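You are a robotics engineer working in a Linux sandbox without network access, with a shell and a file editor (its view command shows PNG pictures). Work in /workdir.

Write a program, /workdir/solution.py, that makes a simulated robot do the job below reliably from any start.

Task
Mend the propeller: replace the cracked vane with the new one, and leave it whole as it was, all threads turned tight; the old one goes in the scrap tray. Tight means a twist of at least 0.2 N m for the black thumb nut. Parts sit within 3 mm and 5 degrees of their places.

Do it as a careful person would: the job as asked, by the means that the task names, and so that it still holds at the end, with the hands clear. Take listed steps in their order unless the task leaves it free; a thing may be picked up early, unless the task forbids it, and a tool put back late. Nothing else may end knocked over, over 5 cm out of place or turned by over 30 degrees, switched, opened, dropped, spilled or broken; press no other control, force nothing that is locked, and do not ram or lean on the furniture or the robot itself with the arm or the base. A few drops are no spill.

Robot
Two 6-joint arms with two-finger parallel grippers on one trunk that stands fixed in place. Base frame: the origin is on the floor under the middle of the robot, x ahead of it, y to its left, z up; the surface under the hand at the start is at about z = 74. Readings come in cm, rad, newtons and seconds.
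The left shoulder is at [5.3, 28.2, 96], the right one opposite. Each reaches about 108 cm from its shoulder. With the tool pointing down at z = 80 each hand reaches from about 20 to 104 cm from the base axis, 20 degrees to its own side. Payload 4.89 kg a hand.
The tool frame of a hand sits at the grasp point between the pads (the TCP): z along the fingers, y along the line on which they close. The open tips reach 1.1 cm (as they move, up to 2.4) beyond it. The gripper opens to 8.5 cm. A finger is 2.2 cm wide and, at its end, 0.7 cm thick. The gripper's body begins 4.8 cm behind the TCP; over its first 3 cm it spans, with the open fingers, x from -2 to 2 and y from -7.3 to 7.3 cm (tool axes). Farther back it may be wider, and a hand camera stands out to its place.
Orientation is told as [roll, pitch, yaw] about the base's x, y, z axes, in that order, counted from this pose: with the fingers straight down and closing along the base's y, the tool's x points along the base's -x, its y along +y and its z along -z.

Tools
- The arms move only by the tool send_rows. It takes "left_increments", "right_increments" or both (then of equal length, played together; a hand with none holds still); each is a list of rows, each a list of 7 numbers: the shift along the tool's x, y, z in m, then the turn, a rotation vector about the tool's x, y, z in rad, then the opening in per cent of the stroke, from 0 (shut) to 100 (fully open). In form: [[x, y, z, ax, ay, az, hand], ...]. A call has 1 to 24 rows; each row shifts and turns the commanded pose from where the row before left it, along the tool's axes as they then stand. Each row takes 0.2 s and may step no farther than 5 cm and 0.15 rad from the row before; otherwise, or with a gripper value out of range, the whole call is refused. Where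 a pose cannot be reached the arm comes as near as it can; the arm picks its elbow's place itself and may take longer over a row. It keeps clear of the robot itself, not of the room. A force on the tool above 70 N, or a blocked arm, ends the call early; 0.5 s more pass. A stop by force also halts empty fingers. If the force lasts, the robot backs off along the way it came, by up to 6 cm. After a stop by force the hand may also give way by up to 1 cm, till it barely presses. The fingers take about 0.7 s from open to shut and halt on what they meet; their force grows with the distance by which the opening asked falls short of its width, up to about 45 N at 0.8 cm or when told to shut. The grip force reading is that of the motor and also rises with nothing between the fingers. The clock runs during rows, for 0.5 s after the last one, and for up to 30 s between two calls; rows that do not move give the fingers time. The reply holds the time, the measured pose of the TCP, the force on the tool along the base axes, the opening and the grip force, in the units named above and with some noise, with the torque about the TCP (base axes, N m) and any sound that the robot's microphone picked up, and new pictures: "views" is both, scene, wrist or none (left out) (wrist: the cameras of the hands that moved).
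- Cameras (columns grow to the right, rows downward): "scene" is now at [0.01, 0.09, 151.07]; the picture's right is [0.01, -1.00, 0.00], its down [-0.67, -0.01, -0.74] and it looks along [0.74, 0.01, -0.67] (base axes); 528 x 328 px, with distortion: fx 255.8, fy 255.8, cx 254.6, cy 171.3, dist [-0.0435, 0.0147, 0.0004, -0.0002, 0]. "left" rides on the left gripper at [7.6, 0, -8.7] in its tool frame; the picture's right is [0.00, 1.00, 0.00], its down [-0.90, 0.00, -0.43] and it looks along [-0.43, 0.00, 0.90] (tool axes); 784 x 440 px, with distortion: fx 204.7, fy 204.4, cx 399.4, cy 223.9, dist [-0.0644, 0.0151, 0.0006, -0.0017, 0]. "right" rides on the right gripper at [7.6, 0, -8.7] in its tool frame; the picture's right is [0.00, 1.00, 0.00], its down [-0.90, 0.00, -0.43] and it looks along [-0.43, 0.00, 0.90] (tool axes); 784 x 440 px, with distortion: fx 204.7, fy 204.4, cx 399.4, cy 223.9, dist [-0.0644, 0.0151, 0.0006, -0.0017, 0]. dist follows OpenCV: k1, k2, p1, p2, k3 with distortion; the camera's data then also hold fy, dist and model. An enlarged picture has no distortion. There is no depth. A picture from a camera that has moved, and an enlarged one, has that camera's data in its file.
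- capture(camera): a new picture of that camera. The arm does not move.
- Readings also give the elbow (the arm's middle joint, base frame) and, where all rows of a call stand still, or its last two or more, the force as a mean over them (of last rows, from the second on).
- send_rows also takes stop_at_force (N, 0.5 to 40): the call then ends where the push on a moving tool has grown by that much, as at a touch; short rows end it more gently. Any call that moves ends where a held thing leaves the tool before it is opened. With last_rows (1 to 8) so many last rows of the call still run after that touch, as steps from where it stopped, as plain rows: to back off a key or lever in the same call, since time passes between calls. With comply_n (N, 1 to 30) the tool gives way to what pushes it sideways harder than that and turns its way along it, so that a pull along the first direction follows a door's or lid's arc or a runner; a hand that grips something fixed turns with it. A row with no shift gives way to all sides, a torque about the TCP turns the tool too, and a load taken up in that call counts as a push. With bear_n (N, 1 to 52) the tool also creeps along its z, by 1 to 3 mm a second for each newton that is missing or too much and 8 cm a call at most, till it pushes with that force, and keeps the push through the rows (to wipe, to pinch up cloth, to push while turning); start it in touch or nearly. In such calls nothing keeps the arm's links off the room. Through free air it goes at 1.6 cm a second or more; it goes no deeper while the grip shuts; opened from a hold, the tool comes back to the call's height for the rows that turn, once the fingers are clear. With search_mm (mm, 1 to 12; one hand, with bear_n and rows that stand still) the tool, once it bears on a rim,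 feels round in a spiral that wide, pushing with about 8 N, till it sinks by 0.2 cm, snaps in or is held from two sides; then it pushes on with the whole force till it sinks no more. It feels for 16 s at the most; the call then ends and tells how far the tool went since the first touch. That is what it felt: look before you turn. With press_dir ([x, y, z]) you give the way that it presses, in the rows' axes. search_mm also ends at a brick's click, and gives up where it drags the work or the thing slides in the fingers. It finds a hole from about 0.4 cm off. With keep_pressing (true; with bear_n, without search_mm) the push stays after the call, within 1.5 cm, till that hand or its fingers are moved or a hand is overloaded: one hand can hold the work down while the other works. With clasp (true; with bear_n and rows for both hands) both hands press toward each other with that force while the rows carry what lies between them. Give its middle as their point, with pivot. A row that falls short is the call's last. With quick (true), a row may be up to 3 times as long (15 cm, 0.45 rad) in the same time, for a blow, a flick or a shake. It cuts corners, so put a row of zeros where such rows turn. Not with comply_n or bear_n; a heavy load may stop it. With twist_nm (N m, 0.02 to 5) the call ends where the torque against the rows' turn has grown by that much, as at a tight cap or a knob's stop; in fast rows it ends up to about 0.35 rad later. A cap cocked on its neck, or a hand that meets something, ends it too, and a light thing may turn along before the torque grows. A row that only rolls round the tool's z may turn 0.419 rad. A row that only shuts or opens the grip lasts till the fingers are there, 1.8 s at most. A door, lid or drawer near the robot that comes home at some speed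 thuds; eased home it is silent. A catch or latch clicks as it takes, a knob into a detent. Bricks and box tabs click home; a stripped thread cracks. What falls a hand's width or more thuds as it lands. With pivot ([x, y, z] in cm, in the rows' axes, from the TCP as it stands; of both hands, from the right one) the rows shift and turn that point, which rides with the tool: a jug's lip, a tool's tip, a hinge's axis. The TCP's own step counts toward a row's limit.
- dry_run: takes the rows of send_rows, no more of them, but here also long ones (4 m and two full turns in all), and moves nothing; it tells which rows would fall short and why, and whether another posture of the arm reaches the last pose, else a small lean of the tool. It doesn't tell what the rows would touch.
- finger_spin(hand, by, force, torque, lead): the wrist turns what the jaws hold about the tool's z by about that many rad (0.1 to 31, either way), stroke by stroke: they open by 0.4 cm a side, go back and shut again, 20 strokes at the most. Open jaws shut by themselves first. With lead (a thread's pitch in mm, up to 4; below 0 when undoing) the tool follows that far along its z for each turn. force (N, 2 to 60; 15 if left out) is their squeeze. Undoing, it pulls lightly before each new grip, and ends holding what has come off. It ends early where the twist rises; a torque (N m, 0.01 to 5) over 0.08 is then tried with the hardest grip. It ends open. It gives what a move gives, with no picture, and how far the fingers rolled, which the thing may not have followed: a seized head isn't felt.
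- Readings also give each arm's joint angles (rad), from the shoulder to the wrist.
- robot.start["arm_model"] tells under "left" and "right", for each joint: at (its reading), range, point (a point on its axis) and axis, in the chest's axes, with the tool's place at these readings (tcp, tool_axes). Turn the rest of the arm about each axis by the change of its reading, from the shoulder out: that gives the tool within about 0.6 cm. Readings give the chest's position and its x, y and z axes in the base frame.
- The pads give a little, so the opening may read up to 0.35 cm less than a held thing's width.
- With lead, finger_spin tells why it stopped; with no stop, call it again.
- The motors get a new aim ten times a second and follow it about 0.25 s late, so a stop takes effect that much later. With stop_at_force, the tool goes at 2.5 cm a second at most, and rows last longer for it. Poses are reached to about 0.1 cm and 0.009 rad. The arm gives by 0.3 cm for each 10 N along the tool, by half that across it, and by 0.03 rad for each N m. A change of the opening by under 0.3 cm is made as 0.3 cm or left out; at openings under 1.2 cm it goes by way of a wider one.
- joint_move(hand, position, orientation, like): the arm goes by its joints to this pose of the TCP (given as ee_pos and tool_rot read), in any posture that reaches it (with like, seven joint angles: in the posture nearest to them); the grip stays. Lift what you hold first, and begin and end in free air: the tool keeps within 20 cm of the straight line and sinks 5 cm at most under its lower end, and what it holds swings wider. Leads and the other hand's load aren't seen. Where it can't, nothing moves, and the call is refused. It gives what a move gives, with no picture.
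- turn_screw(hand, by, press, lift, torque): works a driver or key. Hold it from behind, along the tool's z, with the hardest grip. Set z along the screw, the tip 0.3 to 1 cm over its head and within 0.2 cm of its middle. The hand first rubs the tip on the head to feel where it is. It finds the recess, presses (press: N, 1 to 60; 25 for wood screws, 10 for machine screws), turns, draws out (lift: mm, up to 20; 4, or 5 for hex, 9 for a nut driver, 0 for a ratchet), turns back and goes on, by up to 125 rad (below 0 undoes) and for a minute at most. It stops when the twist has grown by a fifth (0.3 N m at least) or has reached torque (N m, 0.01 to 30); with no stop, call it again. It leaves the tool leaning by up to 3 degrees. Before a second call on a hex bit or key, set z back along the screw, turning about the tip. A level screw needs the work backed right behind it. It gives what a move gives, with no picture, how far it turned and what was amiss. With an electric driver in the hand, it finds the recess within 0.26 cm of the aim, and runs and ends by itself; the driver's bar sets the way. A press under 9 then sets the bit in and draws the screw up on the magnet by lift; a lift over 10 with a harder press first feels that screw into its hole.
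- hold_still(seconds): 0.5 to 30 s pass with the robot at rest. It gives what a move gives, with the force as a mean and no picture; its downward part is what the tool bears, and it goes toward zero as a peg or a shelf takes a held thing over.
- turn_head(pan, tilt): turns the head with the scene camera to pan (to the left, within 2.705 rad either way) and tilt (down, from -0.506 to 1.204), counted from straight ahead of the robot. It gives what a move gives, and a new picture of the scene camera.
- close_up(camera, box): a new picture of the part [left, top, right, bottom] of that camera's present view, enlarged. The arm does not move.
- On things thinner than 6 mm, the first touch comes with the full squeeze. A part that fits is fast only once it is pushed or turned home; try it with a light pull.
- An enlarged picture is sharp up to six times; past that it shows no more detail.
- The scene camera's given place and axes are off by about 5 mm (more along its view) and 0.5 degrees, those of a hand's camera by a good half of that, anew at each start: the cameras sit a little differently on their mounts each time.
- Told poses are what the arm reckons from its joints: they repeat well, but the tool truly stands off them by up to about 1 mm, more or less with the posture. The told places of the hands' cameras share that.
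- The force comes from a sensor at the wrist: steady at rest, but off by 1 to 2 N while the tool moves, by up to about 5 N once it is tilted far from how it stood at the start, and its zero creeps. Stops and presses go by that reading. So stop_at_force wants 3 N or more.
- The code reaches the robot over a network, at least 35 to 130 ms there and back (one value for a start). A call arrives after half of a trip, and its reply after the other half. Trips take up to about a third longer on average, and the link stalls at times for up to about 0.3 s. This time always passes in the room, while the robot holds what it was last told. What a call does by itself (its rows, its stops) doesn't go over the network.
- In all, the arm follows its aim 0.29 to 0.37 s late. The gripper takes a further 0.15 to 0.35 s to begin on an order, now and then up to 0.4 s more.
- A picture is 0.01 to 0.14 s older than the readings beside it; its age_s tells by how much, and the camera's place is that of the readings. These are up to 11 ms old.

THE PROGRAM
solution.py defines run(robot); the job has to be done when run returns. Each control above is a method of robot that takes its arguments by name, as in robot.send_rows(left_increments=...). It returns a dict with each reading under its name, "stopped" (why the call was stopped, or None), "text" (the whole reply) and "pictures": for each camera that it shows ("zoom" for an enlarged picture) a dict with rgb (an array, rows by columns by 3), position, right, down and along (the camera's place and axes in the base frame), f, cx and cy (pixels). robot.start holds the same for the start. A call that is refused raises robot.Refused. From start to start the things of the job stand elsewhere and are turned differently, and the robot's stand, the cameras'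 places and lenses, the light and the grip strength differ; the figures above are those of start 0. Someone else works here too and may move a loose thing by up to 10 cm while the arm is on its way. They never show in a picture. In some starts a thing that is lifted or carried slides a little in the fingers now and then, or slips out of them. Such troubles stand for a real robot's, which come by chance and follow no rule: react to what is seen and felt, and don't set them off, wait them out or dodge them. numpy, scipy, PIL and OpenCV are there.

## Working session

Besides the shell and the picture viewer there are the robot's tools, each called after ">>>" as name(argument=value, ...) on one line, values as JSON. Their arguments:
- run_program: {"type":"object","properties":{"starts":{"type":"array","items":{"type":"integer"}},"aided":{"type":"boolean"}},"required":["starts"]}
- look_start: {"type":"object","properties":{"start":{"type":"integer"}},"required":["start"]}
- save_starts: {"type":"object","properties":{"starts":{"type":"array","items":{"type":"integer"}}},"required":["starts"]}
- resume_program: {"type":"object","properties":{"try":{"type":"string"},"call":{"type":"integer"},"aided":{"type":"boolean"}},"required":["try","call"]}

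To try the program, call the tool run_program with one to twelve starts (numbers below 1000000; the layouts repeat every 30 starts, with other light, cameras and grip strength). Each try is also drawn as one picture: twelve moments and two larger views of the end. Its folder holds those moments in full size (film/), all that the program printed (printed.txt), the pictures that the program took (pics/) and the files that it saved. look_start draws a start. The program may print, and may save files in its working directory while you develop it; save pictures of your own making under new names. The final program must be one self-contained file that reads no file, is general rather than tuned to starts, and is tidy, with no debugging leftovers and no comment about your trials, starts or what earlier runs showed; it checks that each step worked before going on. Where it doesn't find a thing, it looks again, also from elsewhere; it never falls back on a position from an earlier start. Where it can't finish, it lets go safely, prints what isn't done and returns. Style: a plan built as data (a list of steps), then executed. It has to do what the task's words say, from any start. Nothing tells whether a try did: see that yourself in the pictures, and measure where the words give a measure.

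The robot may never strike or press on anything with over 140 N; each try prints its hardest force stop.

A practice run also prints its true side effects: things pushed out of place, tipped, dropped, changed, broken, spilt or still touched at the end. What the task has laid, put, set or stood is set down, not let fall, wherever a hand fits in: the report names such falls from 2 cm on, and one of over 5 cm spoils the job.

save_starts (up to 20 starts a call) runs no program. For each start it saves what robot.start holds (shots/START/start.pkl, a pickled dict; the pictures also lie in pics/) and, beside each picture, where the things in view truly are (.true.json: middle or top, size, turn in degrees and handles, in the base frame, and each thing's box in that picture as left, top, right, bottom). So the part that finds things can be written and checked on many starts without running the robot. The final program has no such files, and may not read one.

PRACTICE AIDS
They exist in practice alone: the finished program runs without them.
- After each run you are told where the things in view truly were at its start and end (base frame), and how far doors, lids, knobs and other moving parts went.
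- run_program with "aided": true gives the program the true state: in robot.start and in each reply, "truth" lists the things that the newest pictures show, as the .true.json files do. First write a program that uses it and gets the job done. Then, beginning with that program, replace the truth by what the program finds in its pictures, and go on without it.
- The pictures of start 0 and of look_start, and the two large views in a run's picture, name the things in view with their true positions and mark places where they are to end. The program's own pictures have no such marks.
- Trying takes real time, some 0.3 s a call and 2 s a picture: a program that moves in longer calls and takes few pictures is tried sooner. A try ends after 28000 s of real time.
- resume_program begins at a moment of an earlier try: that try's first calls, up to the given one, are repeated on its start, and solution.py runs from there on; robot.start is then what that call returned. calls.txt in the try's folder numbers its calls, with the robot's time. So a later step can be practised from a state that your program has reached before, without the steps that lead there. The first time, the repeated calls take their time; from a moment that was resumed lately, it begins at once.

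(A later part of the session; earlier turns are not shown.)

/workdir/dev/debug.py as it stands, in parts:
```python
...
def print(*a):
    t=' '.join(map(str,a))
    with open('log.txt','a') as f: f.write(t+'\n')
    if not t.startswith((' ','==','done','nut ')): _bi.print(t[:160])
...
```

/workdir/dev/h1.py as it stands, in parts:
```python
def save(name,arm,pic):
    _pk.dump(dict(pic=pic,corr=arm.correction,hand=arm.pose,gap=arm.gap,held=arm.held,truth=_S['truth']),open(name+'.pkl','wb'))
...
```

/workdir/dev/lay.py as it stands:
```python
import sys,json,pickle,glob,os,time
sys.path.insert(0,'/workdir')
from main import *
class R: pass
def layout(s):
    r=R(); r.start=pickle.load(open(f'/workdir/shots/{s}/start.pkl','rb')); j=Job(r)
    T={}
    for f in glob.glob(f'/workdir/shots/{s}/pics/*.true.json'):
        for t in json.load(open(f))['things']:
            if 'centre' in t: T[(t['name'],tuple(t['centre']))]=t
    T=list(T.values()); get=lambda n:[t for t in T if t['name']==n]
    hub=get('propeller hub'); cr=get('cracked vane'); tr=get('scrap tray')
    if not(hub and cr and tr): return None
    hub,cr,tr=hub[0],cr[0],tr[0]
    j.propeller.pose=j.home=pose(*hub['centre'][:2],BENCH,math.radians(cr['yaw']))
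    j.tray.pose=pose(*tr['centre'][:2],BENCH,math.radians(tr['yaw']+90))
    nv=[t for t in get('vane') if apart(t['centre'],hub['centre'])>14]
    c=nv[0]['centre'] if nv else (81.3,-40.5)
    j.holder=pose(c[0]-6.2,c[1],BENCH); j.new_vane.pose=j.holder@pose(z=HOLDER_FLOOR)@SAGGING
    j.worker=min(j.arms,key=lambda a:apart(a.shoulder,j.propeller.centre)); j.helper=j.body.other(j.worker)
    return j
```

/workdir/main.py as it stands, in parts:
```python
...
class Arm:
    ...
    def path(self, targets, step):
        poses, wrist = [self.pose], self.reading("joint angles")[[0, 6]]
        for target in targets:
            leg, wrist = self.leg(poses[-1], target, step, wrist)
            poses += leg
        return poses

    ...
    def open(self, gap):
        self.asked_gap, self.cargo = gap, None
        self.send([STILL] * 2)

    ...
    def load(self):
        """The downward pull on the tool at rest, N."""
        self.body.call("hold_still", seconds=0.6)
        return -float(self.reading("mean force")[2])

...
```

```bash
cd /workdir; cat > /tmp/v.py <<'EOF'
import pickle,sys,glob
sys.path.insert(0,'/workdir')
from main import *
from PIL import Image
rows=[]
for f in sys.argv[1:]:
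    d=pickle.load(open(f,'rb'))
    vs=d['views'][-1]
    rows.append(np.hstack([cv2.resize(v['rgb'],(560,314)) for v in vs]))
    print(f,[ (t['name'],t['centre'],t['yaw'],t['tilt']) for t in d['truth'] if t['name'] in('propeller hub','clamp plate')])
Image.fromarray(np.vstack(rows)).save('/tmp/v.png')
EOF
python /tmp/v.py runs/035_start28/loc533.pkl runs/035_start11/loc318.pkl; sed -n 180,194p runs/035_start28/log.txt | cut -c1-200
```

```text
runs/035_start28/loc533.pkl [('propeller hub', [88.2, -23.7, 76.3], -118.0, 0), ('clamp plate', [87.8, -22.7, 79.3], -120.0, 24)]
runs/035_start11/loc318.pkl [('propeller hub', [78.4, 5.5, 76.3], -47.0, 0), ('clamp plate', [80.6, 11.5, 77.6], -53.0, 19)]
      #481 settle 2 calls, off [-0.01, -0.02, 0.06]
    #486 t1060 fit gauge_vane: [78.69, -65.86, 77.62, 101.4, 6.1, -21.1] sh 0.84 n 38 | vane [78.2, -62.8, 76.9] 101.0 t23
    #490 t1070 fit refine:propeller [87.28, -22.11, 74.0, 173.4, 0.0, 0.0] sh 0.99 n 609 | eller hub [87.2, -22.1, 76.3] -127.0 t0
    #491 t1070 fit gauge_vane: [81.44, -21.48, 80.71, 173.5, 0.1, -0.3] sh 0.84 n 38 | vane [78.3, -21.1, 80.2] 174.0 t1
    #493 t1072 fit refine:propeller [87.28, -22.11, 74.0, 173.3, 0.0, 0.0] sh 0.99 n 606 | eller hub [87.2, -22.1, 76.3] -127.0 t0
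    #494 t1072 fit gauge_vane: [81.43, -21.45, 78.16, 173.0, 0.1, 0.2] sh 0.70 n 37 | eller hub [87.2, -22.1, 76.3] -127.0 t0
      #495 settle 1 calls, off [0.0, -0.03, -0.01]
    #499 t1082 fit refine:new vane [84.72, -21.81, 74.87, 173.1, 0.0, 0.0] sh 1.00 n 67 | vane [78.4, -21.0, 75.3] 173.0 t5
done: fit the new vane
== step 12 put the clamp plate back  (call 500, t 1083, cpu 157)
    #502 t1088 fit refine:propeller [87.3, -22.12, 74.0, 173.3, 0.0, 0.0] sh 0.93 n 617 | eller hub [87.2, -22.1, 76.3] -127.0 t0
    #504 t1092 fit refine:clamp plate [78.54, 10.4, 74.0, -0.6, 0.0, 0.0] sh 1.00 n 88 | amp plate [78.4, 10.5, 75.0] -108.0 t0
    #504 t1092 fit refine:clamp plate [78.55, 10.41, 74.0, 41.7, 0.0, 0.0] sh 1.00 n 127 | amp plate [78.4, 10.5, 75.0] -108.0 t0
      #506 settle 1 calls, off [-0.05, -0.05, 0.02]
INJECT clamp plate r=0.0
```

View /tmp/v.png

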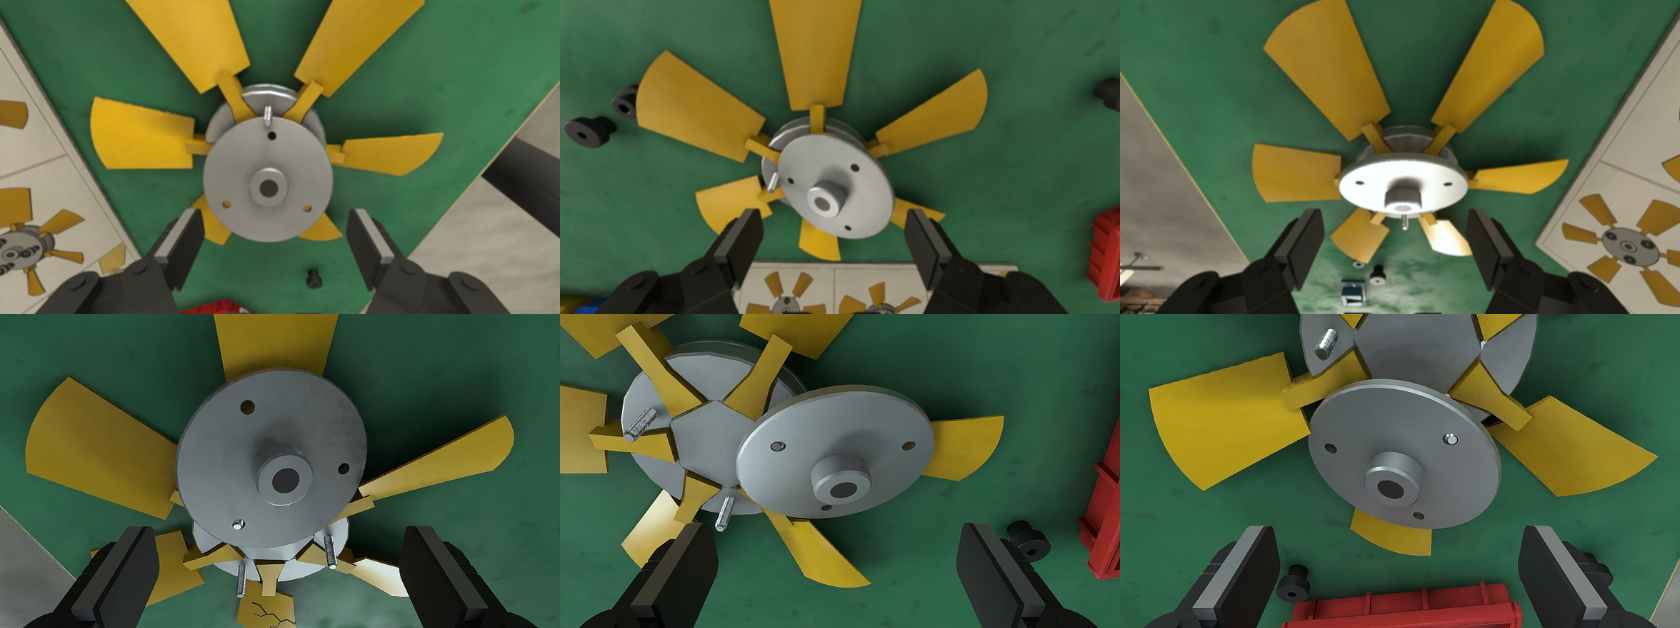

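```bash
cd /workdir; ls dev; grep -l "loc" dev/t*.py; cat dev/t14.py 2>/dev/null | head -50; ls runs/*/loc*.pkl | wc -l; nproc
```

```text
C0.npy
ba.py
col.py
debug.py
e1.py
e10.py
e11.py
e12.py
e2.py
e3.py
e4.py
e5.py
e6.py
e7.py
e8.py
e9.py
ed.py
geo.py
h1.py
h2.py
h3.py
h4.py
inject.py
lay.py
lib0.py
loc.py
mkresume.py
mont.py
offs.py
pic.py
reach.py
s1.py
t1.py
t10.py
t11.py
t12.py
t13.py
t14.py
t15.py
t16.py
t17.py
t18.py
t2.py
t3.py
t4.py
t5.py
t6.py
t7.py
t8.py
t9.py
vis.py
x_par.py
x_resume.py
x_short.py
x_tray.py
dev/t10.py
dev/t11.py
dev/t12.py
dev/t8.py
dev/t9.py
exec(open('/workdir/dev/lay.py').read())
import main
for s in range(30):
    j=layout(s)
    if j is None: print(s,'?'); continue
    P=j.propeller; arm=j.worker
    pull=max(apart(arm.shoulder,P.centre)+3.8-89.8,0)
    P.pose=pose(*pull*pose(yaw=bearing(P.centre,arm.shoulder))[:3,0])@P.pose
    turn=j.turn_for_vane(); P.pose=P.pose@pose(yaw=turn)
    v=P.pose@slot_pose(0,True); out=[]
    for arm in j.arms:
        for rev in (0,math.pi):
            F=pose(yaw=rev)
            ok=arm.reaches(pinch(v)@F,pinch(v,4.5)@F,spare=0.09)
            n=0
            for x,y,yaw,end in itertools.product((0,-1.2,1.2),(0,-1.5,1.5),(0,-0.4,0.4),(0,math.pi)):
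                rest=j.tray.pose@pose(x,y,TRAY_FLOOR+.35,yaw+end)@pose(x=-6.2); h=pinch(rest)@F
                if ok and j.tray.distance(apply(rest,j.old_vane.points())).max()<-1.5 and arm.reaches(raised(h,4.5),h,spare=.15): n+=1
            out.append('%s%s %s j6 %4.0f'%(arm.side[0],'rev' if rev else '   ',('%2d'%n if ok else '--'),np.degrees(arm.solve(pinch(v)@F)[0][5])))
    print('%2d'%s,j.worker.side[0],place(P.pose)[:2].round(0),'%4.0f'%np.degrees(heading(P.pose)),'turn %3.0f'%np.degrees(turn),place(j.tray.pose)[:2].round(0),' | '.join(out))
660
2
```

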